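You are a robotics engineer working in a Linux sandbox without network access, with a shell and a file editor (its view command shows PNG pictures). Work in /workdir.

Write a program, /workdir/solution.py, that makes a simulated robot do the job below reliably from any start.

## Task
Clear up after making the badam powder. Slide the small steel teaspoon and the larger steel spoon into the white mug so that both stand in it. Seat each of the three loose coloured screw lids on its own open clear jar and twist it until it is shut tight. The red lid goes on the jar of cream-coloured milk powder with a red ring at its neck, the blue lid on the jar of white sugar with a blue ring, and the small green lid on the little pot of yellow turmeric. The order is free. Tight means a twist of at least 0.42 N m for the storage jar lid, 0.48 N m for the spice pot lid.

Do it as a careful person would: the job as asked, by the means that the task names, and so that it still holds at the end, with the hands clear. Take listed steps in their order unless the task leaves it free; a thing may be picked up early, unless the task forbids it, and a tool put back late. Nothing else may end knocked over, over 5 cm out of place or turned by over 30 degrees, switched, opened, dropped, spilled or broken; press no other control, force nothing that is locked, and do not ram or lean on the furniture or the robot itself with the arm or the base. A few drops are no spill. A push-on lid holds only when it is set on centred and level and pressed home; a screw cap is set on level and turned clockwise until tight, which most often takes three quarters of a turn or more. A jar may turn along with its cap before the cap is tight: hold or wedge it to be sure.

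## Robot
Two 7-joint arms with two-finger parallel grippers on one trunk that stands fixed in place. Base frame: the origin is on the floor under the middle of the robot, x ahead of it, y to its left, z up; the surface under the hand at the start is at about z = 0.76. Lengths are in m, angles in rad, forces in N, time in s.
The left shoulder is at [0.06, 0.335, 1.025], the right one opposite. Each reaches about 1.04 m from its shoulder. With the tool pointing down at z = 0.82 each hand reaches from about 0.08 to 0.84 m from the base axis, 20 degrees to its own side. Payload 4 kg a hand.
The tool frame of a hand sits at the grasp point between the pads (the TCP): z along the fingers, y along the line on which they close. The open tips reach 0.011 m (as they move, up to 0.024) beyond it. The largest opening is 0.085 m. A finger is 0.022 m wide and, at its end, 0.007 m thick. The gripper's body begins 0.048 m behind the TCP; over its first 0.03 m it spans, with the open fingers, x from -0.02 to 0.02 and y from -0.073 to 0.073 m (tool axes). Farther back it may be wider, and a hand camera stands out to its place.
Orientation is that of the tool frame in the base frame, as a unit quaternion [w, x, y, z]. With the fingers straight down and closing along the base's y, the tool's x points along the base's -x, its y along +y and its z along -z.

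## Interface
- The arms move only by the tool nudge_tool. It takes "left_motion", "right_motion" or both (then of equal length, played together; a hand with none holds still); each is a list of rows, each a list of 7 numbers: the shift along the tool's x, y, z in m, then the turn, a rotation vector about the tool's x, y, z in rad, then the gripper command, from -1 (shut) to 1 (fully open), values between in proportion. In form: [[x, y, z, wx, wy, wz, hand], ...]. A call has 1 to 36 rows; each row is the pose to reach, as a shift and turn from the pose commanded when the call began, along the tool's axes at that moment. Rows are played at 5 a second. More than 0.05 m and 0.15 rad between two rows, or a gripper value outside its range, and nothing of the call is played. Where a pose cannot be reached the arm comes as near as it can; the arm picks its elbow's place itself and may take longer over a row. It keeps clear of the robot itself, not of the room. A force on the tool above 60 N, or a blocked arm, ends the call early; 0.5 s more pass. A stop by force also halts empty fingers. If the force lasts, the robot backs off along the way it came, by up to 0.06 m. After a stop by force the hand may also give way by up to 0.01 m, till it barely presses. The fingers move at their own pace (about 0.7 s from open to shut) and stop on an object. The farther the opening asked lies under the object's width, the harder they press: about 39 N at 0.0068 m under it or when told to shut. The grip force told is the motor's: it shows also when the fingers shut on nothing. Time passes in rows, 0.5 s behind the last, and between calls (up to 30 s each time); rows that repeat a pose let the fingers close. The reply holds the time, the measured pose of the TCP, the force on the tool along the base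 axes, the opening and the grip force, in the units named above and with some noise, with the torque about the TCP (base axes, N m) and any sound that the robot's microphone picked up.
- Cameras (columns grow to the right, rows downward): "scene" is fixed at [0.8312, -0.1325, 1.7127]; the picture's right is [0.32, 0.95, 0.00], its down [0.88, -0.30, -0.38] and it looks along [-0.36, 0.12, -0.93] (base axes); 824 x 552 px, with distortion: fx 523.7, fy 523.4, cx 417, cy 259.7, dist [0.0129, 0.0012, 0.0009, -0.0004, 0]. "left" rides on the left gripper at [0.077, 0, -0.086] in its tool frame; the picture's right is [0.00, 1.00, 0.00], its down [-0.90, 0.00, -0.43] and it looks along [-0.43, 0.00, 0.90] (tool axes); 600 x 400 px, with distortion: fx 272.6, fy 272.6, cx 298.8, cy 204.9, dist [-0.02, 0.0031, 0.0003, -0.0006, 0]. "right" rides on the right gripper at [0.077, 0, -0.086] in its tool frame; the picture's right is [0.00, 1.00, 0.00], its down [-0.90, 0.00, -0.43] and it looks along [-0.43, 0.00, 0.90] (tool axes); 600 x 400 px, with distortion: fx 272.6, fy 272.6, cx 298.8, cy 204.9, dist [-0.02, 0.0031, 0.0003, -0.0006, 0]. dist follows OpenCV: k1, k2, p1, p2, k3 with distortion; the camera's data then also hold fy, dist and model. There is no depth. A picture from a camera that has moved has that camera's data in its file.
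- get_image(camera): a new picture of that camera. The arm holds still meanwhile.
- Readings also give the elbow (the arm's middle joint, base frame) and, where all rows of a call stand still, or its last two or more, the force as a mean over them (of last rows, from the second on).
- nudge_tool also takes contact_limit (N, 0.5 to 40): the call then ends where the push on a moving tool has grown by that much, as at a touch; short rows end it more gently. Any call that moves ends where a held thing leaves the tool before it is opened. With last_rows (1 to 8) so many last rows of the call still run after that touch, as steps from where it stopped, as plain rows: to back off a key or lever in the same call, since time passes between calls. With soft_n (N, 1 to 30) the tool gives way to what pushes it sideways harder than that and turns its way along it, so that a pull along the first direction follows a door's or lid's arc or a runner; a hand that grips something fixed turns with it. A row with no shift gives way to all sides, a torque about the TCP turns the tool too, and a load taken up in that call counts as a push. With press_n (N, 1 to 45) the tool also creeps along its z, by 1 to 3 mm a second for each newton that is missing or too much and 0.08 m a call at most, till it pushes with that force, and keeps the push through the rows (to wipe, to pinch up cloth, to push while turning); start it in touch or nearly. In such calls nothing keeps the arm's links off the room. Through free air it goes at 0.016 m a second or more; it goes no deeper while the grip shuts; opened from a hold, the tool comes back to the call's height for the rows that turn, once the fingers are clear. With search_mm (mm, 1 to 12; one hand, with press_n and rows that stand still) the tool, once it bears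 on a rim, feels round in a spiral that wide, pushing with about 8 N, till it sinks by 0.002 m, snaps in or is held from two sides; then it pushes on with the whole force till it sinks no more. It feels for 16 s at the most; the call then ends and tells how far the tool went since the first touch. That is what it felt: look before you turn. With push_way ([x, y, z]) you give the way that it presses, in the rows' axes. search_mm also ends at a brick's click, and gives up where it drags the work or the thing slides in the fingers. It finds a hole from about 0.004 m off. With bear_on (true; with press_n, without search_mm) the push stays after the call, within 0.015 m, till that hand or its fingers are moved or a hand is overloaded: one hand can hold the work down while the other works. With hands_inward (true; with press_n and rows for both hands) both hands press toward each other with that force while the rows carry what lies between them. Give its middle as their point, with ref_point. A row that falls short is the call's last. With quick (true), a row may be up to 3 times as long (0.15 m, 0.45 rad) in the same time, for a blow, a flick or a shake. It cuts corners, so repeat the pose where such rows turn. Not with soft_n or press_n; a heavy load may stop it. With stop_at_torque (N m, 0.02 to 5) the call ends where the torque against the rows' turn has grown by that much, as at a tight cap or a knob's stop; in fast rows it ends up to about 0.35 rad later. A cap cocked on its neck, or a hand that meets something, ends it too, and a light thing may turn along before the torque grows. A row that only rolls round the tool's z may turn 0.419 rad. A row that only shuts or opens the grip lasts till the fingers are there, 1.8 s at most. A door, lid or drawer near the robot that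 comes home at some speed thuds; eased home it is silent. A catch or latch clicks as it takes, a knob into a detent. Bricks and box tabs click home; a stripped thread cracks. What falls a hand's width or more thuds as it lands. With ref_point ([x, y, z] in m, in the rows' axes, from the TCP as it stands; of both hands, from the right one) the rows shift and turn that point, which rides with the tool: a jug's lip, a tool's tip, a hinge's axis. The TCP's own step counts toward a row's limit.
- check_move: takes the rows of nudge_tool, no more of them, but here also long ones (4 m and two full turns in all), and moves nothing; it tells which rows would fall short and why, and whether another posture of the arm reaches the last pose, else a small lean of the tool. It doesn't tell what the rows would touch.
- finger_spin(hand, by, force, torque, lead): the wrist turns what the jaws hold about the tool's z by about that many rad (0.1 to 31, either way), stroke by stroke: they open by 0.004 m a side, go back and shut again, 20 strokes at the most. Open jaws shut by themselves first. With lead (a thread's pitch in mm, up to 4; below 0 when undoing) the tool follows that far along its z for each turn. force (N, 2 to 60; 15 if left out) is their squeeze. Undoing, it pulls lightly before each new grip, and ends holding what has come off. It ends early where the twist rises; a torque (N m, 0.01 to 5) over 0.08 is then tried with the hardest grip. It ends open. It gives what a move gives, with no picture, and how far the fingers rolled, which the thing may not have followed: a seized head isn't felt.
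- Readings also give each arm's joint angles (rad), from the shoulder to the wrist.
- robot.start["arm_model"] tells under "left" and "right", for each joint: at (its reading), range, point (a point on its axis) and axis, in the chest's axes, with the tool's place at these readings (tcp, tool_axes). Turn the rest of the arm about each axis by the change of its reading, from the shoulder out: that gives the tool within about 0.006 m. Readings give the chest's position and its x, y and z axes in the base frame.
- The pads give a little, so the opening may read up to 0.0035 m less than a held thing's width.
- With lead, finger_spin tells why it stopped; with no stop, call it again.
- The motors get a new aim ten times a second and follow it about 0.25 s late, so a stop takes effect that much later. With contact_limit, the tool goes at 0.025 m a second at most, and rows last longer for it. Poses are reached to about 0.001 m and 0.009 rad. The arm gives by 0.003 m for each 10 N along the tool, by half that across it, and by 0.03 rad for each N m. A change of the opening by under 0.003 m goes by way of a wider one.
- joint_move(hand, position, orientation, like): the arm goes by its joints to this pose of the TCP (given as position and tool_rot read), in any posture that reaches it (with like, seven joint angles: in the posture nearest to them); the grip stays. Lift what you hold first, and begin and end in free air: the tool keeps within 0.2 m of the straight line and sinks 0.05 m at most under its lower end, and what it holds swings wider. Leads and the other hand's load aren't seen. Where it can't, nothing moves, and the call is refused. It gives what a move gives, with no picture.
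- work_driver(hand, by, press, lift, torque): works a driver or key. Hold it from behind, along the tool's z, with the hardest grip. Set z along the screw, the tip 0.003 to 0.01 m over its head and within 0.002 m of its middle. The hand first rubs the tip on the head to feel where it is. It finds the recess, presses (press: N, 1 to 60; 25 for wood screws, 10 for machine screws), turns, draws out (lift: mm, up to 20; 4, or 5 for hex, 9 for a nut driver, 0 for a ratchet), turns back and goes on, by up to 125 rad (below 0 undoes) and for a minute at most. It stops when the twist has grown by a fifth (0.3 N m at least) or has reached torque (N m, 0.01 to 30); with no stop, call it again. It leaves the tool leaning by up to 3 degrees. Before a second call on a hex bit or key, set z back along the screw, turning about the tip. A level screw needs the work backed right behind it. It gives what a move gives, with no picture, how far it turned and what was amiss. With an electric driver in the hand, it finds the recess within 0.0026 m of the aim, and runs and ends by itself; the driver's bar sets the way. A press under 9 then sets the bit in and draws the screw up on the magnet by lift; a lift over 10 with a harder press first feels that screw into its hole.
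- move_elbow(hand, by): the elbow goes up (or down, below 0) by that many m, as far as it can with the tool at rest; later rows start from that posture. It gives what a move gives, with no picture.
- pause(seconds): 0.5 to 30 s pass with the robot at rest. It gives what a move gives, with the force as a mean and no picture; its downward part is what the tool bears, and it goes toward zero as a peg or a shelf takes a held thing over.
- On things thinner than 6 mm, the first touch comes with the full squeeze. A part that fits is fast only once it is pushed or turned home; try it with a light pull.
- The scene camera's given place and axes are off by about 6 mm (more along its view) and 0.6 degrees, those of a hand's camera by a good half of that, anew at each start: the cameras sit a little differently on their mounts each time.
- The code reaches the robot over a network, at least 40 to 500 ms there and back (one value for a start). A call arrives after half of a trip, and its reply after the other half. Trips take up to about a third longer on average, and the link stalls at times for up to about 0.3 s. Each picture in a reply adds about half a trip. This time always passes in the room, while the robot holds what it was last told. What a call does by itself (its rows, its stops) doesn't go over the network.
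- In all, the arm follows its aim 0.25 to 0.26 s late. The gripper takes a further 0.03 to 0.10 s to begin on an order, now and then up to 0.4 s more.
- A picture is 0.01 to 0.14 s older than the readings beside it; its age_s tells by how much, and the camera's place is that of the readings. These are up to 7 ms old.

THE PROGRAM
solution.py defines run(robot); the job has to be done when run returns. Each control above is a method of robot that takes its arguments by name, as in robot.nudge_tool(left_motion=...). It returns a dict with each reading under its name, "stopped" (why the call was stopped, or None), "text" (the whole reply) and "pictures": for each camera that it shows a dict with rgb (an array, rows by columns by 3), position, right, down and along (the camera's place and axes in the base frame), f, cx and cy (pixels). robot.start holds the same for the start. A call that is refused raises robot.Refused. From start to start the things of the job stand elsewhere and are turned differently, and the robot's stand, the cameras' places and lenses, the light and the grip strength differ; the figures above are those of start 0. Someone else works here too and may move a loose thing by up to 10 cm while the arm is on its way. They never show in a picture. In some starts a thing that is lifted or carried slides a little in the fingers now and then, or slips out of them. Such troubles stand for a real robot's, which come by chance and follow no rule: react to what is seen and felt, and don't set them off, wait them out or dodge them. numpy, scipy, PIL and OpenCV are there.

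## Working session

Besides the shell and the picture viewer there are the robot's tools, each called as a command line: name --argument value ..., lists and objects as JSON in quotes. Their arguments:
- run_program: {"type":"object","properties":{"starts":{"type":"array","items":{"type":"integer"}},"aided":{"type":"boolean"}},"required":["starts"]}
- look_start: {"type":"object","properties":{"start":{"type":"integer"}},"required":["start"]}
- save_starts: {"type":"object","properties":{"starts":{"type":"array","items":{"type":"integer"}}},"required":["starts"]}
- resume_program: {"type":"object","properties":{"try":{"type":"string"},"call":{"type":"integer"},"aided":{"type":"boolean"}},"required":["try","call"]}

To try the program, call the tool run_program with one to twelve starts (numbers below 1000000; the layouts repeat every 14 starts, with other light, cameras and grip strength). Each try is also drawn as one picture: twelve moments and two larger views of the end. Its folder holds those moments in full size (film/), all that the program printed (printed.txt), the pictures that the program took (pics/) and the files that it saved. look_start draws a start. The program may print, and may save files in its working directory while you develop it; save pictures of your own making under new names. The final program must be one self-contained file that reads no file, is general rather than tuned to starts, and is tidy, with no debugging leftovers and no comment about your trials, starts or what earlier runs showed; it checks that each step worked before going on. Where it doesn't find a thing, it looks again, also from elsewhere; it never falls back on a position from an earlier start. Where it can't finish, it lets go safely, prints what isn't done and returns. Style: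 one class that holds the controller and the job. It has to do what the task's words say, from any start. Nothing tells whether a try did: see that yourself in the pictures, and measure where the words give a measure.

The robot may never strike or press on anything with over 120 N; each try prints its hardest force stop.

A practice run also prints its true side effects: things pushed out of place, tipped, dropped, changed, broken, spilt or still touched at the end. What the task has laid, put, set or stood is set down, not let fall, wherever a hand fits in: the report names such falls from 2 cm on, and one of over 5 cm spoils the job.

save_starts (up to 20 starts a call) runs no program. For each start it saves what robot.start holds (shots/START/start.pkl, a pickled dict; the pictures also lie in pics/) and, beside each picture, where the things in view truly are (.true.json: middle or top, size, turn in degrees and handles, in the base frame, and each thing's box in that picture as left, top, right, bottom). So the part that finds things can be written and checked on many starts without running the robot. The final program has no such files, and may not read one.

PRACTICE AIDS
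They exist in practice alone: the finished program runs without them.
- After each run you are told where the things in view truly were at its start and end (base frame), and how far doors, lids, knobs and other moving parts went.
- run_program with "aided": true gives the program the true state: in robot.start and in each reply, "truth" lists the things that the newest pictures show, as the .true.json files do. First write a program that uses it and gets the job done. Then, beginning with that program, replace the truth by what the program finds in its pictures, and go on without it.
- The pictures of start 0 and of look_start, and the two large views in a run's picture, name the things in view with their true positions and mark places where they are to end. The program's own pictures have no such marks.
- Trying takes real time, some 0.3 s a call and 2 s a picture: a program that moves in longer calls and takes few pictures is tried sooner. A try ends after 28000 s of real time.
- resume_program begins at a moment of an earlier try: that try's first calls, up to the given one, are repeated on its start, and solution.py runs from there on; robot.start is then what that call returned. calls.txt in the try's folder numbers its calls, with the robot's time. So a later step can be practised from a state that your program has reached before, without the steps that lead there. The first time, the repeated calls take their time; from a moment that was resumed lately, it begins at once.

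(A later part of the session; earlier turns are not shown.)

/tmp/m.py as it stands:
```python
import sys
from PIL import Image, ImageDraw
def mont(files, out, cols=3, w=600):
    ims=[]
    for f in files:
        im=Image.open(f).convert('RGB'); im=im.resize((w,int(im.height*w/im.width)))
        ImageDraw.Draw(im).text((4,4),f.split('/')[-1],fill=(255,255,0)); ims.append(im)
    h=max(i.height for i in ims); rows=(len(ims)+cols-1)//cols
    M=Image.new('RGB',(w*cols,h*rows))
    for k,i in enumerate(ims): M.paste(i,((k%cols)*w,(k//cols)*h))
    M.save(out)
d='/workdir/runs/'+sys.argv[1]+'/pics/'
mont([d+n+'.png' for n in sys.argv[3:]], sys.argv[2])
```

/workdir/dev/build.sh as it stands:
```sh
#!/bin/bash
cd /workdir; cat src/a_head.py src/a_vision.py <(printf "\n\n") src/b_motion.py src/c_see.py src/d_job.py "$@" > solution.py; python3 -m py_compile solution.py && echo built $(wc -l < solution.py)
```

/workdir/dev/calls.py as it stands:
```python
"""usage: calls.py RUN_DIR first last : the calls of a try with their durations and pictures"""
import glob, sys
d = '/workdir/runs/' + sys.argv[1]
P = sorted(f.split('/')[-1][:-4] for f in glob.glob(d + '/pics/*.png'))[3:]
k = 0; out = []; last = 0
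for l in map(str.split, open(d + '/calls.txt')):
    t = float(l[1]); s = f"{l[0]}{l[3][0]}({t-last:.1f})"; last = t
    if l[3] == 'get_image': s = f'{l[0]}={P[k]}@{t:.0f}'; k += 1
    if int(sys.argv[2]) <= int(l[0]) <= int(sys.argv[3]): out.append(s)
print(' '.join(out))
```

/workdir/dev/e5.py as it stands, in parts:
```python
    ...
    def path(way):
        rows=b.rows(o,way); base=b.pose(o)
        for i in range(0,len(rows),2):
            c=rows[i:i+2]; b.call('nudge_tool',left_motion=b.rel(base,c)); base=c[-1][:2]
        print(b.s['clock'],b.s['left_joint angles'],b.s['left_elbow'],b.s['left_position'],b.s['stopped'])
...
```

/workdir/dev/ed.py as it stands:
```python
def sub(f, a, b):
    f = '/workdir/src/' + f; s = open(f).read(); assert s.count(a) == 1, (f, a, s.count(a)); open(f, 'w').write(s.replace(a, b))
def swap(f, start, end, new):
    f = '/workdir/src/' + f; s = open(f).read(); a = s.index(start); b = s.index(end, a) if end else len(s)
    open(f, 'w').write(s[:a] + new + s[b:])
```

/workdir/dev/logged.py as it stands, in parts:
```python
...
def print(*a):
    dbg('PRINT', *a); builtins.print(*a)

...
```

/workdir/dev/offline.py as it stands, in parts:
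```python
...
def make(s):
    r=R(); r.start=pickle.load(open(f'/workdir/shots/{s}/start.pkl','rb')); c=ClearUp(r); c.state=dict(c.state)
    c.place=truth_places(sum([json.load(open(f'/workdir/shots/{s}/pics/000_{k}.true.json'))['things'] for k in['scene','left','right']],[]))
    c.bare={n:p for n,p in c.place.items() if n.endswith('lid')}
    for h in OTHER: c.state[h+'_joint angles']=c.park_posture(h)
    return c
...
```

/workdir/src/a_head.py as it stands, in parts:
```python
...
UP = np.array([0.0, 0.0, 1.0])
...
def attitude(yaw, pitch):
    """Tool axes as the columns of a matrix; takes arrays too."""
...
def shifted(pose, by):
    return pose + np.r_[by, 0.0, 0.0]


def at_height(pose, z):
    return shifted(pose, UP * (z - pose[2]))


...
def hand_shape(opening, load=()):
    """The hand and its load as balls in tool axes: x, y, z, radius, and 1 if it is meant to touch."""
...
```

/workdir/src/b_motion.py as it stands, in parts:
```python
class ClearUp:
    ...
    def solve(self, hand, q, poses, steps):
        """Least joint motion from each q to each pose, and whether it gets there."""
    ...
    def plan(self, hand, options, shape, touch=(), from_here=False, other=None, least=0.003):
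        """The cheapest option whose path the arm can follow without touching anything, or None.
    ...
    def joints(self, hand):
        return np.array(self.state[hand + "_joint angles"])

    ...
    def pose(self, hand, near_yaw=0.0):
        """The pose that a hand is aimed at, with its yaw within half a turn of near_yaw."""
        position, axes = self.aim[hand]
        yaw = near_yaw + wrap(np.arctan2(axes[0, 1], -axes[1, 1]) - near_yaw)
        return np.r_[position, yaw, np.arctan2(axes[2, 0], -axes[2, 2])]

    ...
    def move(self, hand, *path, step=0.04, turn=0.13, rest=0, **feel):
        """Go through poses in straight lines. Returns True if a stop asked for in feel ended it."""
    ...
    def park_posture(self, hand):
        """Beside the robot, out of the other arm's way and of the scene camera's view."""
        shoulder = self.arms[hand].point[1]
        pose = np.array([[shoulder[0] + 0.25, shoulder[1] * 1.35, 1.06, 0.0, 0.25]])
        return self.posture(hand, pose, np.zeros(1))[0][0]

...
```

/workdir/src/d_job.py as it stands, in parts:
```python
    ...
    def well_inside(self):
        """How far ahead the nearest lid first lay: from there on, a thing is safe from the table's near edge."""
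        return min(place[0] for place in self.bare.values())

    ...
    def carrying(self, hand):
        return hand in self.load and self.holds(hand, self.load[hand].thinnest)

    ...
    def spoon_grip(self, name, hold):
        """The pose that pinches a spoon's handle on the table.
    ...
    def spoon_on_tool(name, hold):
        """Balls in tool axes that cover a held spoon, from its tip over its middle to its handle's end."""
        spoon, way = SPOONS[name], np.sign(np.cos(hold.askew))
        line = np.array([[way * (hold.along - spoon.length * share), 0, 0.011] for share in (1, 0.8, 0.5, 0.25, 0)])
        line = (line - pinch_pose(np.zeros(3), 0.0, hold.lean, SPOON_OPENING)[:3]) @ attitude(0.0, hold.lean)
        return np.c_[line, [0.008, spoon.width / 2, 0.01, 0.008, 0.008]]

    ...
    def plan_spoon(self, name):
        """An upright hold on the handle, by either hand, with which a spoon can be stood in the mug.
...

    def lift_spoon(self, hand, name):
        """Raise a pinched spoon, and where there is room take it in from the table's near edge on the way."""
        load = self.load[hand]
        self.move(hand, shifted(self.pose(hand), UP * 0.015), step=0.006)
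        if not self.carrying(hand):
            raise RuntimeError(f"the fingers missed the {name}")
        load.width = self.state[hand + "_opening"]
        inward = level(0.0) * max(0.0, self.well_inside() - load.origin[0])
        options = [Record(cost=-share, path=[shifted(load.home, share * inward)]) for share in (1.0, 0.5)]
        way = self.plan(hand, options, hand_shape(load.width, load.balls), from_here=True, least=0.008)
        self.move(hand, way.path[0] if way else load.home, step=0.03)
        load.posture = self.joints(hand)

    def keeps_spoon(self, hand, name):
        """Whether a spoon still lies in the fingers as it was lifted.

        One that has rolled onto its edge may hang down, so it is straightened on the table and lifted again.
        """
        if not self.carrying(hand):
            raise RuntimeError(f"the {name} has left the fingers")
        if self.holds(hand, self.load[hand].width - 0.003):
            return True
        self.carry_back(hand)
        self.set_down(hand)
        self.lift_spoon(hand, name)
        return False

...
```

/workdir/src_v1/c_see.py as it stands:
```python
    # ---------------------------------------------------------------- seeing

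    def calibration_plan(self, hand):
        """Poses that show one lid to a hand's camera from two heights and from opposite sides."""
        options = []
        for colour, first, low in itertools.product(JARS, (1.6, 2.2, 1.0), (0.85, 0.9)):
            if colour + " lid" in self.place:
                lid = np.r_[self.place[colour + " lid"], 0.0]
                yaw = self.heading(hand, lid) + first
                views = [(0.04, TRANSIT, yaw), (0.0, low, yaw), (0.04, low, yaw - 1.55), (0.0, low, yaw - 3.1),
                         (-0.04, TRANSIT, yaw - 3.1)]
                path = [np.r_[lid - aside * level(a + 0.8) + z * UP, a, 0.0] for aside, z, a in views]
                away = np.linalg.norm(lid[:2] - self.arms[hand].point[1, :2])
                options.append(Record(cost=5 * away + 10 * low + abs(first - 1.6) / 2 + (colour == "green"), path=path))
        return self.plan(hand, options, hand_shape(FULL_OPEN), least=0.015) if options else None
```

```bash
cd /workdir; cat runs/049_start601022/printed.txt; ls runs/049_start601022; python3 dev/calls.py 049_start601022 150 300; ls runs/049_start601022/pics | tail -50 | tr '\n' ' '; cat src/a_head.py
```

```text
The red lid is tight: it bore a twist of 0.57 N m.
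The blue lid is tight: it bore a twist of 0.58 N m.
Setback: the right hand stopped short: stopped in row 8 (right hand): the held thing left the tool; the commanded pose is now the measured one.
Setback: the teaspoon is not to be seen where it was.
Setback: the teaspoon is not to be seen where it was.
The green lid is tight: it bore a twist of 0.67 N m.
Setback: the teaspoon is not to be seen where it was.
Setback: the teaspoon is not to be seen where it was.
Setback: the teaspoon is not to be seen where it was.
Setback: the teaspoon is not to be seen where it was.
Setback: the teaspoon is not to be seen where it was.
Setback: the teaspoon is not to be seen where it was.
Setback: the teaspoon is not to be seen where it was.
Not done: the teaspoon is not in the mug.
calls.txt
film
film.png
pics
printed.txt
solution.py
150n(1.2) 151n(1.0) 152j(3.5) 153=183_scene@300 154=184_scene@303 155j(5.1) 156n(3.4) 157=187_right@311 158n(4.0) 159=189_right@315 160n(2.0) 161n(4.6) 162n(1.2) 163n(1.7) 164n(1.2) 165n(1.0) 166n(0.9) 167n(1.0) 168n(0.8) 169n(1.2) 170n(2.6) 171n(1.2) 172j(4.8) 173=205_scene@340 174j(9.2) 175=207_left@349 176j(6.6) 177=209_scene@356 178j(5.6) 179n(3.3) 180=212_left@365 181n(2.6) 182=214_left@367 183n(1.8) 184n(1.2) 185n(1.0) 186j(5.1) 187=220_scene@376 188j(9.2) 189=222_left@386 190j(4.3) 191=224_left@390 192j(4.0) 193=226_scene@394 194j(6.5) 195n(3.3) 196=229_right@404 197n(2.4) 198=231_right@407 199n(1.7) 200n(1.2) 201n(1.0) 202j(6.0) 203=237_scene@417 204j(8.3) 205=239_left@425 206j(4.0) 207=241_left@429 208j(3.7) 209=243_left@433 210j(3.0) 211=245_left@436 212j(5.0) 213=248_scene@441 214j(4.4) 215n(3.4) 216=251_left@449 217n(4.0) 218=253_left@453 219n(1.8) 220n(4.6) 221n(1.1) 222n(1.7) 223n(1.3) 224n(0.8) 225n(1.0) 226n(0.9) 227n(1.0) 228n(1.2) 229n(2.2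) 230j(3.5) 231=267_left@474 232n(2.7) 233n(5.6) 234n(1.2) 235n(1.6) 236n(1.0) 237n(1.0) 238j(5.1) 239=276_scene@492 240=277_scene@493 241j(9.5) 242n(4.3) 243=280_right@506 244n(4.4) 245=282_right@511 246=283_right@511 247n(1.4) 248n(1.4) 249n(1.6) 250n(2.0) 251n(2.4) 252=290_right@520 253=291_right@520 254n(1.8) 255n(1.2) 256n(5.0) 257n(1.2) 258n(1.6) 259=297_right@531 260j(6.6) 261n(2.3) 262n(1.4) 263n(1.2) 264n(1.9) 265n(1.9) 266n(6.0) 267n(2.1) 268n(1.0) 269n(6.0) 270=309_right@562 271n(1.2) 272n(1.2) 273n(1.4) 274n(1.7) 275n(4.0) 276n(1.3) 277n(1.0) 278n(3.6) 279=318_right@577 280n(1.4) 281n(1.3) 282n(1.5) 283n(1.6) 284n(1.6) 285n(1.1) 286n(1.0) 287n(2.0) 288n(1.0) 289n(2.9) 290j(5.5) 291n(1.6) 292n(1.2) 293n(0.9) 294j(4.1) 295=335_scene@606 296=336_scene@611 297j(7.0) 298n(3.3) 299=339_left@621 300n(2.3)
472_right.json 472_right.png 474_scene.json 474_scene.png 477_right.json 477_right.png 479_right.json 479_right.png 484_scene.json 484_scene.png 486_left.json 486_left.png 488_left.json 488_left.png 490_left.json 490_left.png 492_left.json 492_left.png 495_right.json 495_right.png 497_right.json 497_right.png 499_right.json 499_right.png 501_right.json 501_right.png 503_scene.json 503_scene.png 506_right.json 506_right.png 508_right.json 508_right.png 513_scene.json 513_scene.png 515_left.json 515_left.png 517_left.json 517_left.png 519_left.json 519_left.png 521_left.json 521_left.png 524_right.json 524_right.png 526_right.json 526_right.png 528_right.json 528_right.png 530_right.json 530_right.png """Stand two spoons in a mug and screw three lids tight on their jars.

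A tool pose is five numbers: x, y, z, yaw, pitch. The fingers always close
along a level line. At pitch 0 they point down, with the camera on the side
that yaw names; a growing pitch swings them toward that side, camera on top.
"""
import itertools
from contextlib import suppress
from types import SimpleNamespace as Record

import cv2
import numpy as np
from scipy import ndimage
from scipy.optimize import least_squares
from scipy.spatial.distance import cdist
from scipy.spatial.transform import Rotation

TABLE = 0.76          # height of the table top
TRANSIT = 0.99        # lowest tool height for moves by the joints
CARRY = 0.163         # height of a carried lid's top above the table
FULL_OPEN = 0.085
SHUT = 0.0
GIVE = 0.0012         # how far two hands give, together, for each newton between them
UP = np.array([0.0, 0.0, 1.0])
AROUND = np.array([(np.cos(angle), np.sin(angle), 0.0) for angle in np.arange(120) * np.pi / 60])
OTHER = {"left": "right", "right": "left"}
CAMERAS = ("scene", "left", "right")

# Sizes of the things; heights are above the table.
LID_HEIGHT = 0.015
SEATED = 0.0068       # top of a lid above the rim, seated but not yet turned
TAKE_UPTURNED = -0.8  # pitch at which a lid that lies upside down is gripped; it is let go at its jar's tip_over
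STORAGE_JAR = Record(radius=0.045, rim=0.123, ring=0.107, ring_radius=0.039, lid_radius=0.0405,
                     opening=FULL_OPEN, tilt=0.22, hold_height=0.082, hold_pitch=1.47, hold_short=0.014,
                     wedged=True, tip_over=1.34, tight=0.42)
SPICE_POT = Record(radius=0.028, rim=0.088, ring=0.072, ring_radius=0.0238, lid_radius=0.025,
                   opening=0.068, tilt=0.3, hold_height=0.045, hold_pitch=1.42, hold_short=0.010,
                   wedged=False, tip_over=1.25, tight=0.48)
JARS = {"red": STORAGE_JAR, "blue": STORAGE_JAR, "green": SPICE_POT}
MUG = Record(radius=0.039, rim=0.095, floor=0.007, handle_reach=0.078, handle_top=0.088)
SPOONS = {"teaspoon": Record(length=0.14, width=0.029, handle=0.009, grips=(0.042, 0.034, 0.02), side=-0.01),
          "spoon": Record(length=0.189, width=0.039, handle=0.0115, grips=(0.062, 0.05, 0.035), side=0.009)}
SPOON_OPENING = 0.032
JOBS = ("red", "blue", "teaspoon", "spoon", "green")
TRIES = 10            # for each job
WORKSPACE = Record(middle=np.array([0.68, 0.05]), reach=0.45)
NEARBY = 0.13         # how far round its last place a thing is looked for first
MOVED = 0.012         # a thing found this far from where it was planned for needs a new plan


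def wrap(angle):
    return (angle + np.pi) % (2 * np.pi) - np.pi


def level(yaw):
    """Level unit vector toward yaw."""
    return np.array([np.cos(yaw), np.sin(yaw), 0.0])


def attitude(yaw, pitch):
    """Tool axes as the columns of a matrix; takes arrays too."""
    cy, sy, cp, sp = np.cos(yaw), np.sin(yaw), np.cos(pitch), np.sin(pitch)
    x = np.stack([cy * cp, sy * cp, sp], -1)
    y = np.stack([sy, -cy, 0 * cy], -1)
    z = np.stack([cy * sp, sy * sp, -cp], -1)
    return np.stack([x, y, z], -1)


def pose_for(point, yaw, pitch, on_tool=(0.0, 0.0, 0.0)):
    """The pose that brings a point given in tool axes to a point in the room."""
    return np.r_[point - attitude(yaw, pitch) @ on_tool, yaw, pitch]


def shifted(pose, by):
    return pose + np.r_[by, 0.0, 0.0]


def at_height(pose, z):
    return shifted(pose, UP * (z - pose[2]))


def cheapest(plans):
    return min(filter(None, plans), key=lambda plan: plan.cost, default=None)


def fingertip(opening):
    """How far the fingertips reach beyond the tool's point at an opening."""
    return 0.024 - 0.013 * (opening / FULL_OPEN) ** 2.3


def pinch_pose(point, yaw, pitch, opening):
    """The pose with the lowest edge of the fingertips at the height of a point."""
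    return pose_for(point + UP * 0.011 * abs(np.sin(pitch)), yaw, pitch, (0, 0, fingertip(opening)))


def hand_shape(opening, load=()):
    """The hand and its load as balls in tool axes: x, y, z, radius, and 1 if it is meant to touch."""
    half, tip, shut = opening / 2, fingertip(opening), 1 - opening / FULL_OPEN
    joint = np.array([half + 0.026, tip - 0.051])
    knuckle = np.array([0.063 - 0.008 * shut ** 2, -0.087 + 0.024 * shut])
    finger = [(0.0075, half + 0.0035, tip - 0.0035, 0.0035, 1), (0.005, half + 0.008, tip - 0.028, 0.008, 1),
              (0.009, *joint, 0.009, 0), (0.008, *(joint + knuckle) / 2, 0.01, 0), (0.008, *knuckle, 0.011, 0)]
    fingers = [(x * a, y * b, *rest) for x, y, *rest in finger for a in (-1, 1) for b in (-1, 1)]
    body = [(0, 0, -0.088, 0.036), (0, 0, -0.12, 0.039), (0, 0, -0.155, 0.039), (0, 0, -0.19, 0.04),
            (0, 0, -0.23, 0.042), (0, 0, -0.27, 0.05), (0, 0, -0.31, 0.055)]
    plug = [(-0.04, y, z, 0.014) for y in (-0.006, 0.006) for z in (-0.096, -0.111)]
    camera = [(0.084, 0, -0.1, 0.021), (0.055, 0, -0.108, 0.02)]
    camera += [(0.062, y, -0.155, 0.024) for y in (-0.027, 0, 0.027)]
    return np.array(fingers + [(*ball, 0) for ball in body + plug + camera] + [(*ball, 1) for ball in load])
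```

save_starts --starts '[601022]'

```text
shots/601022: start.pkl, pics/000_scene.true.json, pics/000_right.true.json, pics/000_left.true.json
```

```bash
cd /workdir; ls runs/049_start601022/pics | grep png | sed -n 75,110p | tr '\n' ' '; python3 /tmp/m.py 049_start601022 /tmp/a.png 184_scene 189_right 205_scene; cat dev/offline.py
```

```text
354_left.png 357_right.png 360_right.png 362_right.png 364_right.png 366_scene.png 369_left.png 371_left.png 376_scene.png 378_left.png 380_left.png 382_left.png 384_left.png 387_right.png 389_right.png 392_right.png 394_right.png 396_scene.png 399_left.png 401_left.png 406_scene.png 408_left.png 410_left.png 412_left.png 414_left.png 417_right.png 419_right.png 421_right.png 424_right.png 426_scene.png 429_right.png 431_right.png 436_scene.png 438_left.png 440_left.png 442_left.png import sys,json,pickle,time,numpy as np
np.set_printoptions(precision=3,suppress=True,linewidth=170)
src=''.join(open('/workdir/src/'+f).read() for f in ['a_head.py','a_vision.py','b_motion.py','c_see.py','d_job.py'])
exec(compile(src,'sol','exec'))
def truth_places(things):
    P={}; J=sorted({tuple(t['centre'][:2]) for t in things if t['name']=='storage jar'},key=lambda p:p[1]); L=sorted({tuple(t['centre'][:2]) for t in things if t['name']=='storage jar lid'},key=lambda p:p[1])
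    P['red jar'],P['blue jar']=np.array(J[0]),np.array(J[-1]); P['red lid'],P['blue lid']=np.array(L[0]),np.array(L[-1])
    for t in things:
        if t['name']=='spice pot': P['green jar']=np.array(t['centre'][:2])
        if t['name']=='spice pot lid': P['green lid']=np.array(t['centre'][:2])
        if t['name']=='mug' and 'top' in t: P['mug']=np.array(t['top'][:2])
        if t['name'] in SPOONS: P[t['name']]=np.r_[t['centre'][:2],np.radians(t['yaw'])]
    return P
class R:
    class Refused(Exception): pass
def make(s):
    r=R(); r.start=pickle.load(open(f'/workdir/shots/{s}/start.pkl','rb')); c=ClearUp(r); c.state=dict(c.state)
    c.place=truth_places(sum([json.load(open(f'/workdir/shots/{s}/pics/000_{k}.true.json'))['things'] for k in['scene','left','right']],[]))
    c.bare={n:p for n,p in c.place.items() if n.endswith('lid')}
    for h in OTHER: c.state[h+'_joint angles']=c.park_posture(h)
    return c
def trial(c,verbose=True):
    bad=[]
    for job in ["red","blue","teaspoon","spoon","green"]:
        t=time.time()
        if job in JARS:
            p=c.plan_lid(job+' lid')
            if p:
                hy=wrap(p.hold.path[-1][3]-c.heading(p.hold.hand,p.hold.path[-1]))
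                if verbose: print(f'  {job:8} {p.hand:5} cost {p.cost:.2f} gap {p.gap:.3f} pitch {p.pitch} sweep {p.sweep} sw {p.swivel} minj4 {p.q[:,3].min():.2f} | hold cost {p.hold.cost:.2f} gap {p.hold.gap:.3f} swing {hy:.2f} pitch {p.hold.path[-1][4]:.2f} {p.hold.path[0][4]:.2f} sw {p.hold.swivel} maxj4 {p.hold.q[:,3].max():.2f} j6 {p.hold.q[:,5].min():.2f} t {time.time()-t:.1f}')
                del c.place[job+' lid']; c.done.add(job); c.capped.add(job)
        else:
            p=c.plan_spoon(job)
            if not p:
                p=c.plan_any_hold(job)
                if p:
                    if verbose: print(f'  {job:8} {p.hand:5} ASIDE cost {p.cost:.2f} gap {p.gap:.3f} along {p.along:.3f} lean {p.lean} askew {p.askew:.2f} t {time.time()-t:.1f}')
                    del c.place[job]; c.done.add(job)
            else:
                s=c.plan_standing(job,p)
                if verbose: print(f'  {job:8} {p.hand:5} cost {p.cost:.2f} gap {p.gap:.3f} along {p.along} lean {p.lean} askew {p.askew} j7 {p.q[-1,6]:.2f} | stand cost {s.cost:.2f} gap {s.gap:.3f} swing {s.path[0][3]-c.heading(p.hand,c.place["mug"]):.2f} pitch {s.path[0][4]:.2f} t {time.time()-t:.1f}')
                del c.place[job]; c.done.add(job)
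        if not p:
            bad.append(job)
            if verbose: print('  ',job,'NO PLAN',round(time.time()-t,1))
    return bad
if __name__=='__main__':
    for s in map(int,sys.argv[1:]):
        c=make(s); print(s,c.joints('left')); trial(c)
```

View /tmp/a.png

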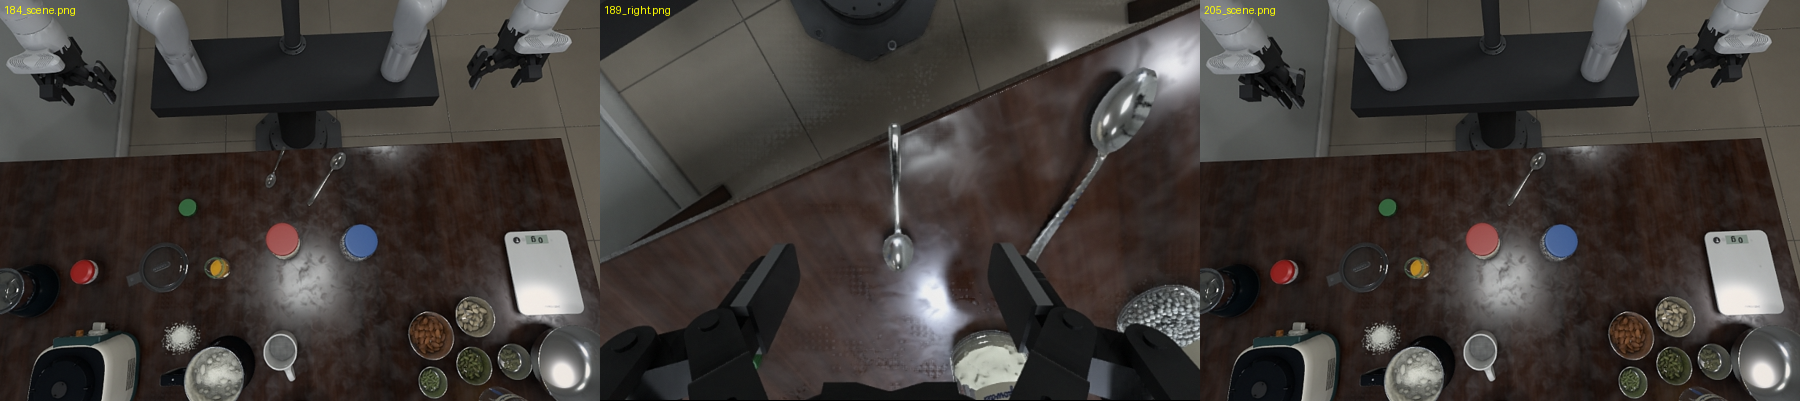

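```bash
cd /workdir; cat > /tmp/t.py <<'E'
import sys; sys.path.insert(0,'/workdir/dev')
from offline import *
c=make(601022); print({k:v for k,v in c.place.items()}, c.well_inside())
E
python3 /tmp/t.py; ls shots | wc -l; cat dev/edge.py dev/edge2.py | head -60
```

```text
{'red jar': array([ 0.62, -0.05]), 'blue jar': array([0.63, 0.15]), 'red lid': array([ 0.45, -0.17]), 'blue lid': array([0.48, 0.25]), 'teaspoon': array([ 0.386, -0.063, -0.384]), 'mug': array([ 0.88 , -0.057]), 'spoon': array([0.43 , 0.083, 2.496]), 'green jar': array([ 0.676, -0.224]), 'green lid': array([ 0.5 , -0.32])} 0.45
121
import re,glob,sys,collections
import numpy as np
S=collections.defaultdict(list)
for d in sorted(glob.glob('/workdir/runs/0*_start*')):
    if not any(d.split('/')[-1].startswith(a) for a in sys.argv[1:]): continue
    try: L=open(d+'/dbg.txt').read().split('\n')
    except: continue
    cur=None; k=0
    for l in L:
        m=re.search(r"^\[(\d+)\] (\S+) (\w+) \w p=\[([^\]]*)\].* o=(\S+) g=(\S+).*?\| (\w*spoon) (\[[^\]]*\]) y\S+ t(\S+)( in\[([^\]]*)\])?",l)
        if not m: continue
        n,t,o,g,name,z=int(m.group(1)),float(m.group(2)),float(m.group(5)),float(m.group(6)),m.group(7),eval(m.group(8))[2]
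        held=m.group(10) and o>0.0015 and g>5
        if held and z>0.775:
            if not cur: cur=dict(t0=t,n=n,name=name)
            cur.update(o=o,g=g,t=t,inn=m.group(11))
        elif cur:
            drop='left the tool' in l or (o<0.0015)
            k+=1
            S[(cur['name'],'edge' if cur['o']<0.0045 else 'flat')].append((drop,d.split('/')[-1],k,n,round(t-cur['t0'],1),cur['g'],cur['inn']))
            cur=None
for k,v in S.items():
    print(k,len(v),'drops',sum(x[0] for x in v),'held s',round(sum(x[4] for x in v)))
    for x in v:
        if x[0]: print('    ',x[1:])
import re,glob,sys,collections
import numpy as np
rows=[]
for d in sorted(glob.glob('/workdir/runs/0*_start*')):
    if not any(d.split('/')[-1].startswith(a) for a in sys.argv[1:]): continue
    try: L=open(d+'/dbg.txt').read().split('\n')
    except: continue
    cur=None; k=0
    for l in L:
        m=re.search(r"^\[(\d+)\] (\S+) (\w+) \w p=\[([^\]]*)\] y=\S+ pi=(\S+).* o=(\S+) g=(\S+).*?\| (\w*spoon) (\[[^\]]*\]) y\S+ t(\S+)( in\[([^\]]*)\])?",l)
        if not m: continue
        n,t,pi,o,g,name,z,tilt=int(m.group(1)),float(m.group(2)),float(m.group(5)),float(m.group(6)),float(m.group(7)),m.group(8),eval(m.group(9))[2],float(m.group(10))
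        held=m.group(11) and o>0.0015 and g>5
        if held and z>0.775:
            if not cur: cur=dict(t0=t,n=n,name=name,tilt=tilt,o0=o,g0=g,os=[],pi=pi)
            cur.update(o=o,g=g,t=t,inn=m.group(12)); cur['os'].append(o)
        elif cur:
            drop='left the tool' in l or (o<0.0015); k+=1
            if cur['o0']>0.0045 and abs(cur['pi'])<0.1:
                rows.append((cur['name'],cur['tilt'],'DROP' if drop else 'flip' if cur['o']<0.0045 else 'ok',cur['g0'],d.split('/')[-1],k,round(t-cur['t0'],1),cur['os'][:6]))
            cur=None
for name in ('teaspoon','spoon'):
    for lo,hi in ((0,3),(3,7),(7,11),(11,14),(14,17),(17,90)):
        r=[x for x in rows if x[0]==name and lo<=x[1]<hi]
        print(name,lo,hi,dict(collections.Counter(x[2] for x in r)))
for x in sorted(rows):
    if x[2]!='ok': print(x)
print('by grip force');
for lo,hi in ((0,18),(18,24),(24,30),(30,60)):
    r=[x for x in rows if x[0]=='teaspoon' and lo<=x[3]<hi]; print(lo,hi,dict(collections.Counter(x[2] for x in r)))
```

```bash
cd /workdir; cat > /tmp/e.py <<'E'
import sys; sys.path.insert(0,'/workdir/dev')
from ed import *
swap('d_job.py','    def lift_spoon(self','    def keeps_spoon(self','''    def plan_taking_in(self, hand):
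        """How a spoon just off the table is carried in from the near edge, as far as there is room, and raised."""
        load, options = self.load[hand], []
        low = at_height(load.home, self.pose(hand)[2] + 0.015)
        for margin, drift in itertools.product((0.07, 0.05, 0.03, 0.01, -0.02), (0.0, -0.4, 0.4, -0.8, 0.8)):
            inward = max(0.0, self.well_inside() + margin - load.origin[0]) * np.array([1.0, drift, 0.0])
            options.append(Record(cost=10 * abs(inward[1]) - 30 * inward[0],
                                  path=[low, shifted(low, inward + UP * 0.015), shifted(load.home, inward)]))
        return self.plan(hand, options, hand_shape(load.width, load.balls), from_here=True, least=0.008)

    def lift_spoon(self, hand, name):
        """Raise a pinched spoon, where it would not go over the table's edge if it fell."""
        load = self.load[hand]
        self.move(hand, shifted(self.pose(hand), UP * 0.015), step=0.006)
        if not self.carrying(hand):
            raise RuntimeError(f"the fingers missed the {name}")
        load.width = self.state[hand + "_opening"]
        way = self.plan_taking_in(hand)
        self.move(hand, *(way.path if way else [load.home]), step=0.025)
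        load.posture = self.joints(hand)

''')
E
python3 /tmp/e.py
cat > /tmp/t.py <<'E'
import sys,os; sys.path.insert(0,'/workdir/dev')
from offline import *
from multiprocessing import Pool
def one(s):
    c=make(s); out=[]
    for col in ('red','blue'): del c.place[col+' lid']; c.done.add(col)
    for name in ('teaspoon','spoon'):
        h=c.plan_spoon(name)
        if not h: out.append(f'{name} no hold'); del c.place[name]; continue
        grip=c.spoon_grip(name,h); hand=h.hand
        up=shifted(grip,UP*0.015)
        q,_=c.solve(hand,h.q[-1][None],up[None],10)
        c.state[hand+'_joint angles']=q[0]; c.aim[hand]=(up[:3],attitude(*up[3:]))
        o=c.place.pop(name)
        c.load[hand]=Record(home=at_height(grip,h.path[0][2]),width=0.009,balls=c.spoon_on_tool(name,h),origin=o)
        t=time.time(); w=c.plan_taking_in(hand); t=time.time()-t
        d=(w.path[-1]-c.load[hand].home)[:2] if w else None
        out.append(f"{name} x-wi {o[0]-c.well_inside():+.3f} -> "+(f"{o[0]+d[0]-c.well_inside():+.3f} dy {d[1]:+.3f} gap {w.gap:.3f}" if w else "NONE")+f" t{t:.1f}")
        c.state[hand+'_joint angles']=c.park_posture(hand); c.done.add(name)
    return s,out
with Pool(4) as p:
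    for s,o in p.map(one,list(range(0,20))+list(range(5000,5020))+[601022]): print(s,' | '.join(o))
E
nproc; OMP_NUM_THREADS=1 python3 /tmp/t.py
```

```text
2
0 teaspoon no hold | spoon x-wi -0.016 -> +0.050 dy +0.000 gap 0.020 t0.1
1 teaspoon x-wi -0.074 -> +0.070 dy +0.058 gap 0.027 t0.1 | spoon x-wi -0.069 -> +0.070 dy -0.056 gap 0.032 t0.1
2 teaspoon x-wi -0.064 -> +0.070 dy -0.054 gap 0.042 t0.1 | spoon x-wi -0.020 -> +0.050 dy +0.000 gap 0.023 t0.1
3 teaspoon x-wi -0.072 -> +0.050 dy +0.000 gap 0.018 t0.2 | spoon x-wi -0.094 -> +0.070 dy +0.000 gap 0.075 t0.1
4 teaspoon x-wi -0.033 -> +0.050 dy +0.000 gap 0.017 t0.1 | spoon x-wi +0.000 -> +0.070 dy -0.028 gap 0.027 t0.1
5 teaspoon x-wi -0.053 -> +0.030 dy +0.000 gap 0.016 t0.1 | spoon no hold
6 teaspoon x-wi -0.036 -> +0.070 dy +0.085 gap 0.017 t0.2 | spoon x-wi -0.067 -> +0.070 dy +0.055 gap 0.046 t0.1
7 teaspoon x-wi -0.031 -> +0.070 dy +0.081 gap 0.024 t0.1 | spoon x-wi +0.000 -> +0.070 dy -0.028 gap 0.027 t0.1
8 teaspoon x-wi -0.036 -> +0.070 dy +0.085 gap 0.029 t0.1 | spoon x-wi -0.065 -> +0.050 dy -0.046 gap 0.027 t0.1
9 teaspoon x-wi +0.034 -> +0.070 dy +0.000 gap 0.030 t0.1 | spoon x-wi +0.024 -> +0.070 dy -0.037 gap 0.024 t0.1
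10 teaspoon x-wi +0.016 -> +0.070 dy -0.043 gap 0.024 t0.1 | spoon x-wi -0.039 -> +0.070 dy +0.000 gap 0.040 t0.0
11 teaspoon x-wi -0.036 -> +0.070 dy +0.042 gap 0.030 t0.1 | spoon x-wi -0.039 -> +0.070 dy +0.000 gap 0.021 t0.1
12 teaspoon x-wi +0.002 -> +0.070 dy -0.054 gap 0.024 t0.1 | spoon x-wi -0.021 -> +0.070 dy +0.000 gap 0.024 t0.1
13 teaspoon x-wi -0.071 -> +0.070 dy +0.000 gap 0.017 t0.1 | spoon x-wi -0.047 -> +0.050 dy +0.078 gap 0.025 t0.1
14 teaspoon no hold | spoon x-wi -0.016 -> +0.050 dy +0.000 gap 0.020 t0.1
15 teaspoon x-wi -0.074 -> +0.070 dy +0.058 gap 0.027 t0.1 | spoon x-wi -0.069 -> +0.070 dy -0.056 gap 0.032 t0.1
16 teaspoon x-wi -0.064 -> +0.070 dy -0.054 gap 0.042 t0.1 | spoon x-wi -0.020 -> +0.050 dy +0.000 gap 0.023 t0.1
17 teaspoon x-wi -0.072 -> +0.050 dy -0.098 gap 0.022 t0.0 | spoon x-wi -0.094 -> +0.070 dy +0.000 gap 0.075 t0.1
18 teaspoon x-wi -0.033 -> +0.050 dy +0.000 gap 0.017 t0.1 | spoon x-wi +0.000 -> +0.070 dy -0.028 gap 0.027 t0.1
19 teaspoon x-wi -0.053 -> +0.070 dy +0.098 gap 0.020 t0.1 | spoon no hold
5000 teaspoon x-wi -0.064 -> +0.070 dy -0.054 gap 0.042 t0.1 | spoon x-wi -0.020 -> +0.050 dy +0.000 gap 0.023 t0.1
5001 teaspoon x-wi -0.072 -> +0.050 dy +0.000 gap 0.018 t0.1 | spoon x-wi -0.094 -> +0.070 dy +0.000 gap 0.075 t0.1
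5002 teaspoon x-wi -0.033 -> +0.050 dy +0.000 gap 0.017 t0.1 | spoon x-wi +0.000 -> +0.070 dy -0.028 gap 0.027 t0.1
5003 teaspoon x-wi -0.053 -> +0.030 dy +0.000 gap 0.016 t0.1 | spoon no hold
5004 teaspoon x-wi -0.036 -> +0.070 dy +0.085 gap 0.017 t0.1 | spoon x-wi -0.067 -> +0.070 dy +0.055 gap 0.046 t0.1
5005 teaspoon x-wi -0.031 -> +0.070 dy +0.081 gap 0.023 t0.1 | spoon x-wi +0.000 -> +0.070 dy -0.028 gap 0.027 t0.1
5006 teaspoon x-wi -0.036 -> +0.070 dy +0.085 gap 0.029 t0.1 | spoon x-wi -0.065 -> +0.050 dy -0.046 gap 0.027 t0.1
5007 teaspoon x-wi +0.034 -> +0.070 dy +0.000 gap 0.030 t0.1 | spoon x-wi +0.024 -> +0.070 dy -0.037 gap 0.024 t0.1
5008 teaspoon x-wi +0.016 -> +0.070 dy -0.043 gap 0.024 t0.1 | spoon x-wi -0.039 -> +0.070 dy +0.000 gap 0.040 t0.1
5009 teaspoon x-wi -0.036 -> +0.070 dy +0.042 gap 0.030 t0.1 | spoon x-wi -0.039 -> +0.070 dy +0.000 gap 0.021 t0.1
5010 teaspoon x-wi +0.002 -> +0.070 dy -0.054 gap 0.024 t0.1 | spoon x-wi -0.021 -> +0.070 dy +0.000 gap 0.024 t0.1
5011 teaspoon x-wi -0.071 -> +0.070 dy +0.000 gap 0.018 t0.1 | spoon x-wi -0.047 -> +0.050 dy +0.078 gap 0.025 t0.1
5012 teaspoon no hold | spoon x-wi -0.016 -> +0.050 dy +0.000 gap 0.020 t0.1
5013 teaspoon x-wi -0.074 -> +0.070 dy +0.058 gap 0.027 t0.1 | spoon x-wi -0.069 -> +0.070 dy -0.056 gap 0.032 t0.1
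5014 teaspoon x-wi -0.064 -> +0.070 dy -0.054 gap 0.042 t0.1 | spoon x-wi -0.020 -> +0.050 dy +0.000 gap 0.023 t0.1
5015 teaspoon x-wi -0.072 -> +0.050 dy -0.098 gap 0.022 t0.1 | spoon x-wi -0.094 -> +0.070 dy +0.000 gap 0.074 t0.1
5016 teaspoon x-wi -0.033 -> +0.050 dy +0.000 gap 0.017 t0.0 | spoon x-wi +0.000 -> +0.070 dy -0.028 gap 0.027 t0.0
5017 teaspoon x-wi -0.053 -> +0.070 dy +0.098 gap 0.020 t0.0 | spoon no hold
5018 teaspoon x-wi -0.036 -> +0.070 dy +0.085 gap 0.017 t0.0 | spoon x-wi -0.067 -> +0.070 dy +0.055 gap 0.046 t0.0
5019 teaspoon x-wi -0.031 -> +0.070 dy +0.081 gap 0.024 t0.0 | spoon x-wi +0.000 -> +0.070 dy -0.028 gap 0.027 t0.0
601022 teaspoon x-wi -0.064 -> +0.070 dy -0.054 gap 0.042 t0.0 | spoon x-wi -0.020 -> +0.050 dy +0.000 gap 0.023 t0.0
```

```bash
cd /workdir; cat > /tmp/t2.py <<'E'
import re,glob,numpy as np
for d in sorted(glob.glob('/workdir/runs/0*_start*')):
    try: L=open(d+'/dbg.txt').read().split('\n')
    except: continue
    last=None
    for i,l in enumerate(L):
        m=re.search(r"^\[(\d+)\] (\S+) (\w+) \w p=\[([^\]]*)\].* o=(\S+) g=(\S+).*?\| (\w*spoon) (\[[^\]]*\]) y\S+ t(\S+)( in\[([^\]]*)\])?",l)
        if not m: continue
        p=np.array(m.group(4).replace(',',' ').split(),float); c=np.array(eval(m.group(8)))
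        if 'left the tool' in l and last is not None:
            print(d.split('/')[-1],m.group(1),m.group(3),m.group(7),'tool',p,'off',(last[1]-last[0]).round(3),'->',c,'moved',(c-p-(last[1]-last[0]))[:2].round(3))
        last=(p,c)
E
python3 /tmp/t2.py | tail -40
```

```text
026_start126 470 nudge teaspoon tool [0.8993 0.0588 0.9813] off [ 0.001 -0.001 -0.052] -> [0.893 0.077 0.828] moved [-0.008  0.019]
027_start120 196 joint spoon tool [0.5502 0.1151 1.0071] off [ 0.03  -0.032 -0.015] -> [0.441 0.172 0.769] moved [-0.139  0.089]
027_start121 181 joint teaspoon tool [0.5271 0.0378 1.0067] off [ 0.014 -0.047 -0.014] -> [ 0.543 -0.015  0.768] moved [ 0.002 -0.005]
027_start126 193 nudge teaspoon tool [ 0.5027 -0.0985  0.7965] off [-0.002  0.049 -0.017] -> [ 0.491 -0.05   0.767] moved [-0.01 -0.  ]
027_start126 295 joint teaspoon tool [ 0.5284 -0.0862  1.0058] off [-0.012  0.046 -0.017] -> [ 0.479 -0.035  0.769] moved [-0.037  0.005]
027_start129 198 joint spoon tool [0.598  0.2863 1.0162] off [ 0.002  0.02  -0.015] -> [0.496 0.406 0.769] moved [-0.104  0.099]
027_start133 199 nudge teaspoon tool [0.483  0.0342 0.94  ] off [-0.013  0.048 -0.017] -> [0.474 0.076 0.767] moved [ 0.004 -0.007]
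027_start133 310 joint teaspoon tool [0.4897 0.0314 1.0113] off [-0.019  0.046 -0.017] -> [ 0.485 -0.061  0.767] moved [ 0.014 -0.138]
027_start133 332 joint teaspoon tool [0.6719 0.0989 1.    ] off [-0.005 -0.048 -0.019] -> [0.61  0.119 0.768] moved [-0.057  0.068]
027_start140 186 nudge teaspoon tool [ 0.4999 -0.096   0.7938] off [ 0.     0.05  -0.017] -> [ 0.484 -0.049  0.767] moved [-0.016 -0.003]
035_start132 211 nudge teaspoon tool [ 0.4517 -0.0466  0.7842] off [-0.018  0.06  -0.017] -> [0.432 0.012 0.767] moved [-0.002 -0.002]
035_start132 385 nudge teaspoon tool [0.4475 0.0219 0.7969] off [-0.002 -0.08  -0.015] -> [ 0.448 -0.062  0.767] moved [ 0.002 -0.004]
035_start132 427 nudge teaspoon tool [0.4431 0.0631 0.7914] off [ 0.019 -0.05  -0.02 ] -> [0.462 0.013 0.767] moved [-0.  0.]
036_start139 202 nudge spoon tool [0.4998 0.151  0.7843] off [-0.047 -0.011 -0.015] -> [0.453 0.141 0.769] moved [-0.     0.001]
036_start141 287 nudge teaspoon tool [0.8868 0.1566 0.9042] off [-0.004  0.    -0.052] -> [0.88  0.16  0.831] moved [-0.003  0.003]
036_start142 174 nudge teaspoon tool [ 0.3882 -0.0465  0.981 ] off [ 0.043 -0.017 -0.017] -> [ 0.359 -0.044  0.765] moved [-0.073  0.019]
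036_start145 179 nudge teaspoon tool [0.9222 0.0235 1.0503] off [-0.021  0.007 -0.049] -> [0.919 0.026 0.823] moved [ 0.017 -0.004]
036_start154 188 joint teaspoon tool [0.7031 0.0932 1.0131] off [ 0.001 -0.048 -0.019] -> [0.721 0.054 0.767] moved [0.017 0.009]
037_start154 61 nudge teaspoon tool [0.8997 0.0577 0.9916] off [ 0.004 -0.002 -0.053] -> [0.885 0.064 0.827] moved [-0.019  0.008]
038_start135 23 nudge teaspoon tool [ 0.5227 -0.0157  0.9499] off [ 0.01  -0.046 -0.021] -> [ 0.562 -0.048  0.767] moved [0.029 0.014]
038_start135 47 nudge teaspoon tool [ 0.5353 -0.0086  0.9989] off [ 0.027 -0.039 -0.017] -> [0.529 0.004 0.767] moved [-0.033  0.052]
039_start136 33 nudge teaspoon tool [ 0.4368 -0.0156  1.0083] off [ 0.058 -0.005 -0.097] -> [0.453 0.021 0.767] moved [-0.042  0.041]
039_start136 63 nudge teaspoon tool [ 0.5065 -0.0252  1.0102] off [-0.022  0.048 -0.016] -> [0.432 0.111 0.769] moved [-0.053  0.088]
041_start139 179 nudge spoon tool [0.4986 0.1544 0.7843] off [-0.048 -0.012 -0.015] -> [0.451 0.142 0.769] moved [ 0.    -0.001]
041_start139 325 nudge spoon tool [0.5081 0.136  0.7844] off [-0.051 -0.002 -0.015] -> [0.458 0.129 0.769] moved [ 0.001 -0.005]
045_start2 27 nudge teaspoon tool [0.5842 0.3543 0.7845] off [ 0.001  0.042 -0.017] -> [0.585 0.398 0.767] moved [-0.     0.001]
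045_start2 127 nudge teaspoon tool [0.5829 0.3565 0.8336] off [ 0.001  0.042 -0.016] -> [0.609 0.393 0.768] moved [ 0.025 -0.005]
046_start4 136 nudge teaspoon tool [0.5121 0.0353 0.8201] off [-0.048  0.008 -0.019] -> [ 0.469 -0.011  0.768] moved [ 0.005 -0.054]
046_start5 94 nudge teaspoon tool [0.5587 0.0938 0.8337] off [ 0.004 -0.05  -0.019] -> [0.513 0.055 0.768] moved [-0.05   0.011]
046_start7 60 nudge teaspoon tool [0.4735 0.0581 0.8342] off [-0.015  0.022 -0.017] -> [0.455 0.062 0.767] moved [-0.004 -0.018]
046_start7 74 nudge teaspoon tool [0.4664 0.0442 0.8085] off [-0.011  0.018 -0.017] -> [0.46  0.054 0.767] moved [ 0.004 -0.008]
046_start7 86 nudge teaspoon tool [0.4768 0.0071 0.8134] off [-0.017  0.047 -0.021] -> [0.498 0.053 0.767] moved [ 0.039 -0.001]
046_start7 100 nudge teaspoon tool [0.5035 0.0184 0.8215] off [-0.003  0.034 -0.017] -> [0.505 0.049 0.767] moved [ 0.005 -0.003]
046_start7 129 nudge teaspoon tool [0.5003 0.029  0.8357] off [-0.001  0.02  -0.017] -> [0.496 0.015 0.768] moved [-0.003 -0.034]
046_start7 142 nudge teaspoon tool [0.495  0.0151 0.8256] off [ 0.003 -0.007 -0.054] -> [0.497 0.008 0.769] moved [-0.001  0.   ]
046_start7 155 nudge teaspoon tool [0.4991 0.0071 0.8239] off [ 0.004 -0.009 -0.051] -> [ 0.502 -0.001  0.77 ] moved [-0.002  0.001]
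046_start9 62 nudge teaspoon tool [0.4943 0.0613 0.8351] off [-0.018 -0.047 -0.017] -> [0.493 0.024 0.767] moved [0.017 0.01 ]
046_start9 213 nudge teaspoon tool [0.488  0.0608 0.8353] off [-0.    -0.051 -0.017] -> [0.454 0.032 0.767] moved [-0.034  0.022]
046_start9 358 nudge teaspoon tool [0.4895 0.0084 0.8193] off [-0.002  0.008 -0.053] -> [0.488 0.017 0.767] moved [0. 0.]
047_start11 74 nudge teaspoon tool [ 4.184e-01 -7.000e-04  9.626e-01] off [ 0.024  0.01  -0.017] -> [0.402 0.001 0.767] moved [-0.04  -0.009]
```

```bash
cd /workdir; python3 - <<'E'
import sys; sys.path.insert(0,'/workdir/dev')
from ed import *
sub('d_job.py','(0.07, 0.05, 0.03, 0.01, -0.02)','(0.06, 0.045, 0.03, 0.01, -0.02)')
sub('d_job.py','cost=10 * abs(inward[1]) - 30 * inward[0]','cost=12 * abs(inward[1]) - 30 * inward[0]')
E
dev/build.sh; awk 'length>120' solution.py; diff final_049.py solution.py; cp solution.py final_050.py; cp -r src src_bak9
```

```text
built 1576
1405a1406,1415
>     def plan_taking_in(self, hand):
>         """How a spoon just off the table is carried in from the near edge, as far as there is room, and raised."""
>         load, options = self.load[hand], []
>         low = at_height(load.home, self.pose(hand)[2] + 0.015)
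>         for margin, drift in itertools.product((0.06, 0.045, 0.03, 0.01, -0.02), (0.0, -0.4, 0.4, -0.8, 0.8)):
>             inward = max(0.0, self.well_inside() + margin - load.origin[0]) * np.array([1.0, drift, 0.0])
>             options.append(Record(cost=12 * abs(inward[1]) - 30 * inward[0],
>                                   path=[low, shifted(low, inward + UP * 0.015), shifted(load.home, inward)]))
>         return self.plan(hand, options, hand_shape(load.width, load.balls), from_here=True, least=0.008)
> 
1407c1417
<         """Raise a pinched spoon, and where there is room take it in from the table's near edge on the way."""
---
>         """Raise a pinched spoon, where it would not go over the table's edge if it fell."""
1413,1416c1423,1424
<         inward = level(0.0) * max(0.0, self.well_inside() - load.origin[0])
<         options = [Record(cost=-share, path=[shifted(load.home, share * inward)]) for share in (1.0, 0.5)]
<         way = self.plan(hand, options, hand_shape(load.width, load.balls), from_here=True, least=0.008)
<         self.move(hand, way.path[0] if way else load.home, step=0.03)
---
>         way = self.plan_taking_in(hand)
>         self.move(hand, *(way.path if way else [load.home]), step=0.025)
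```

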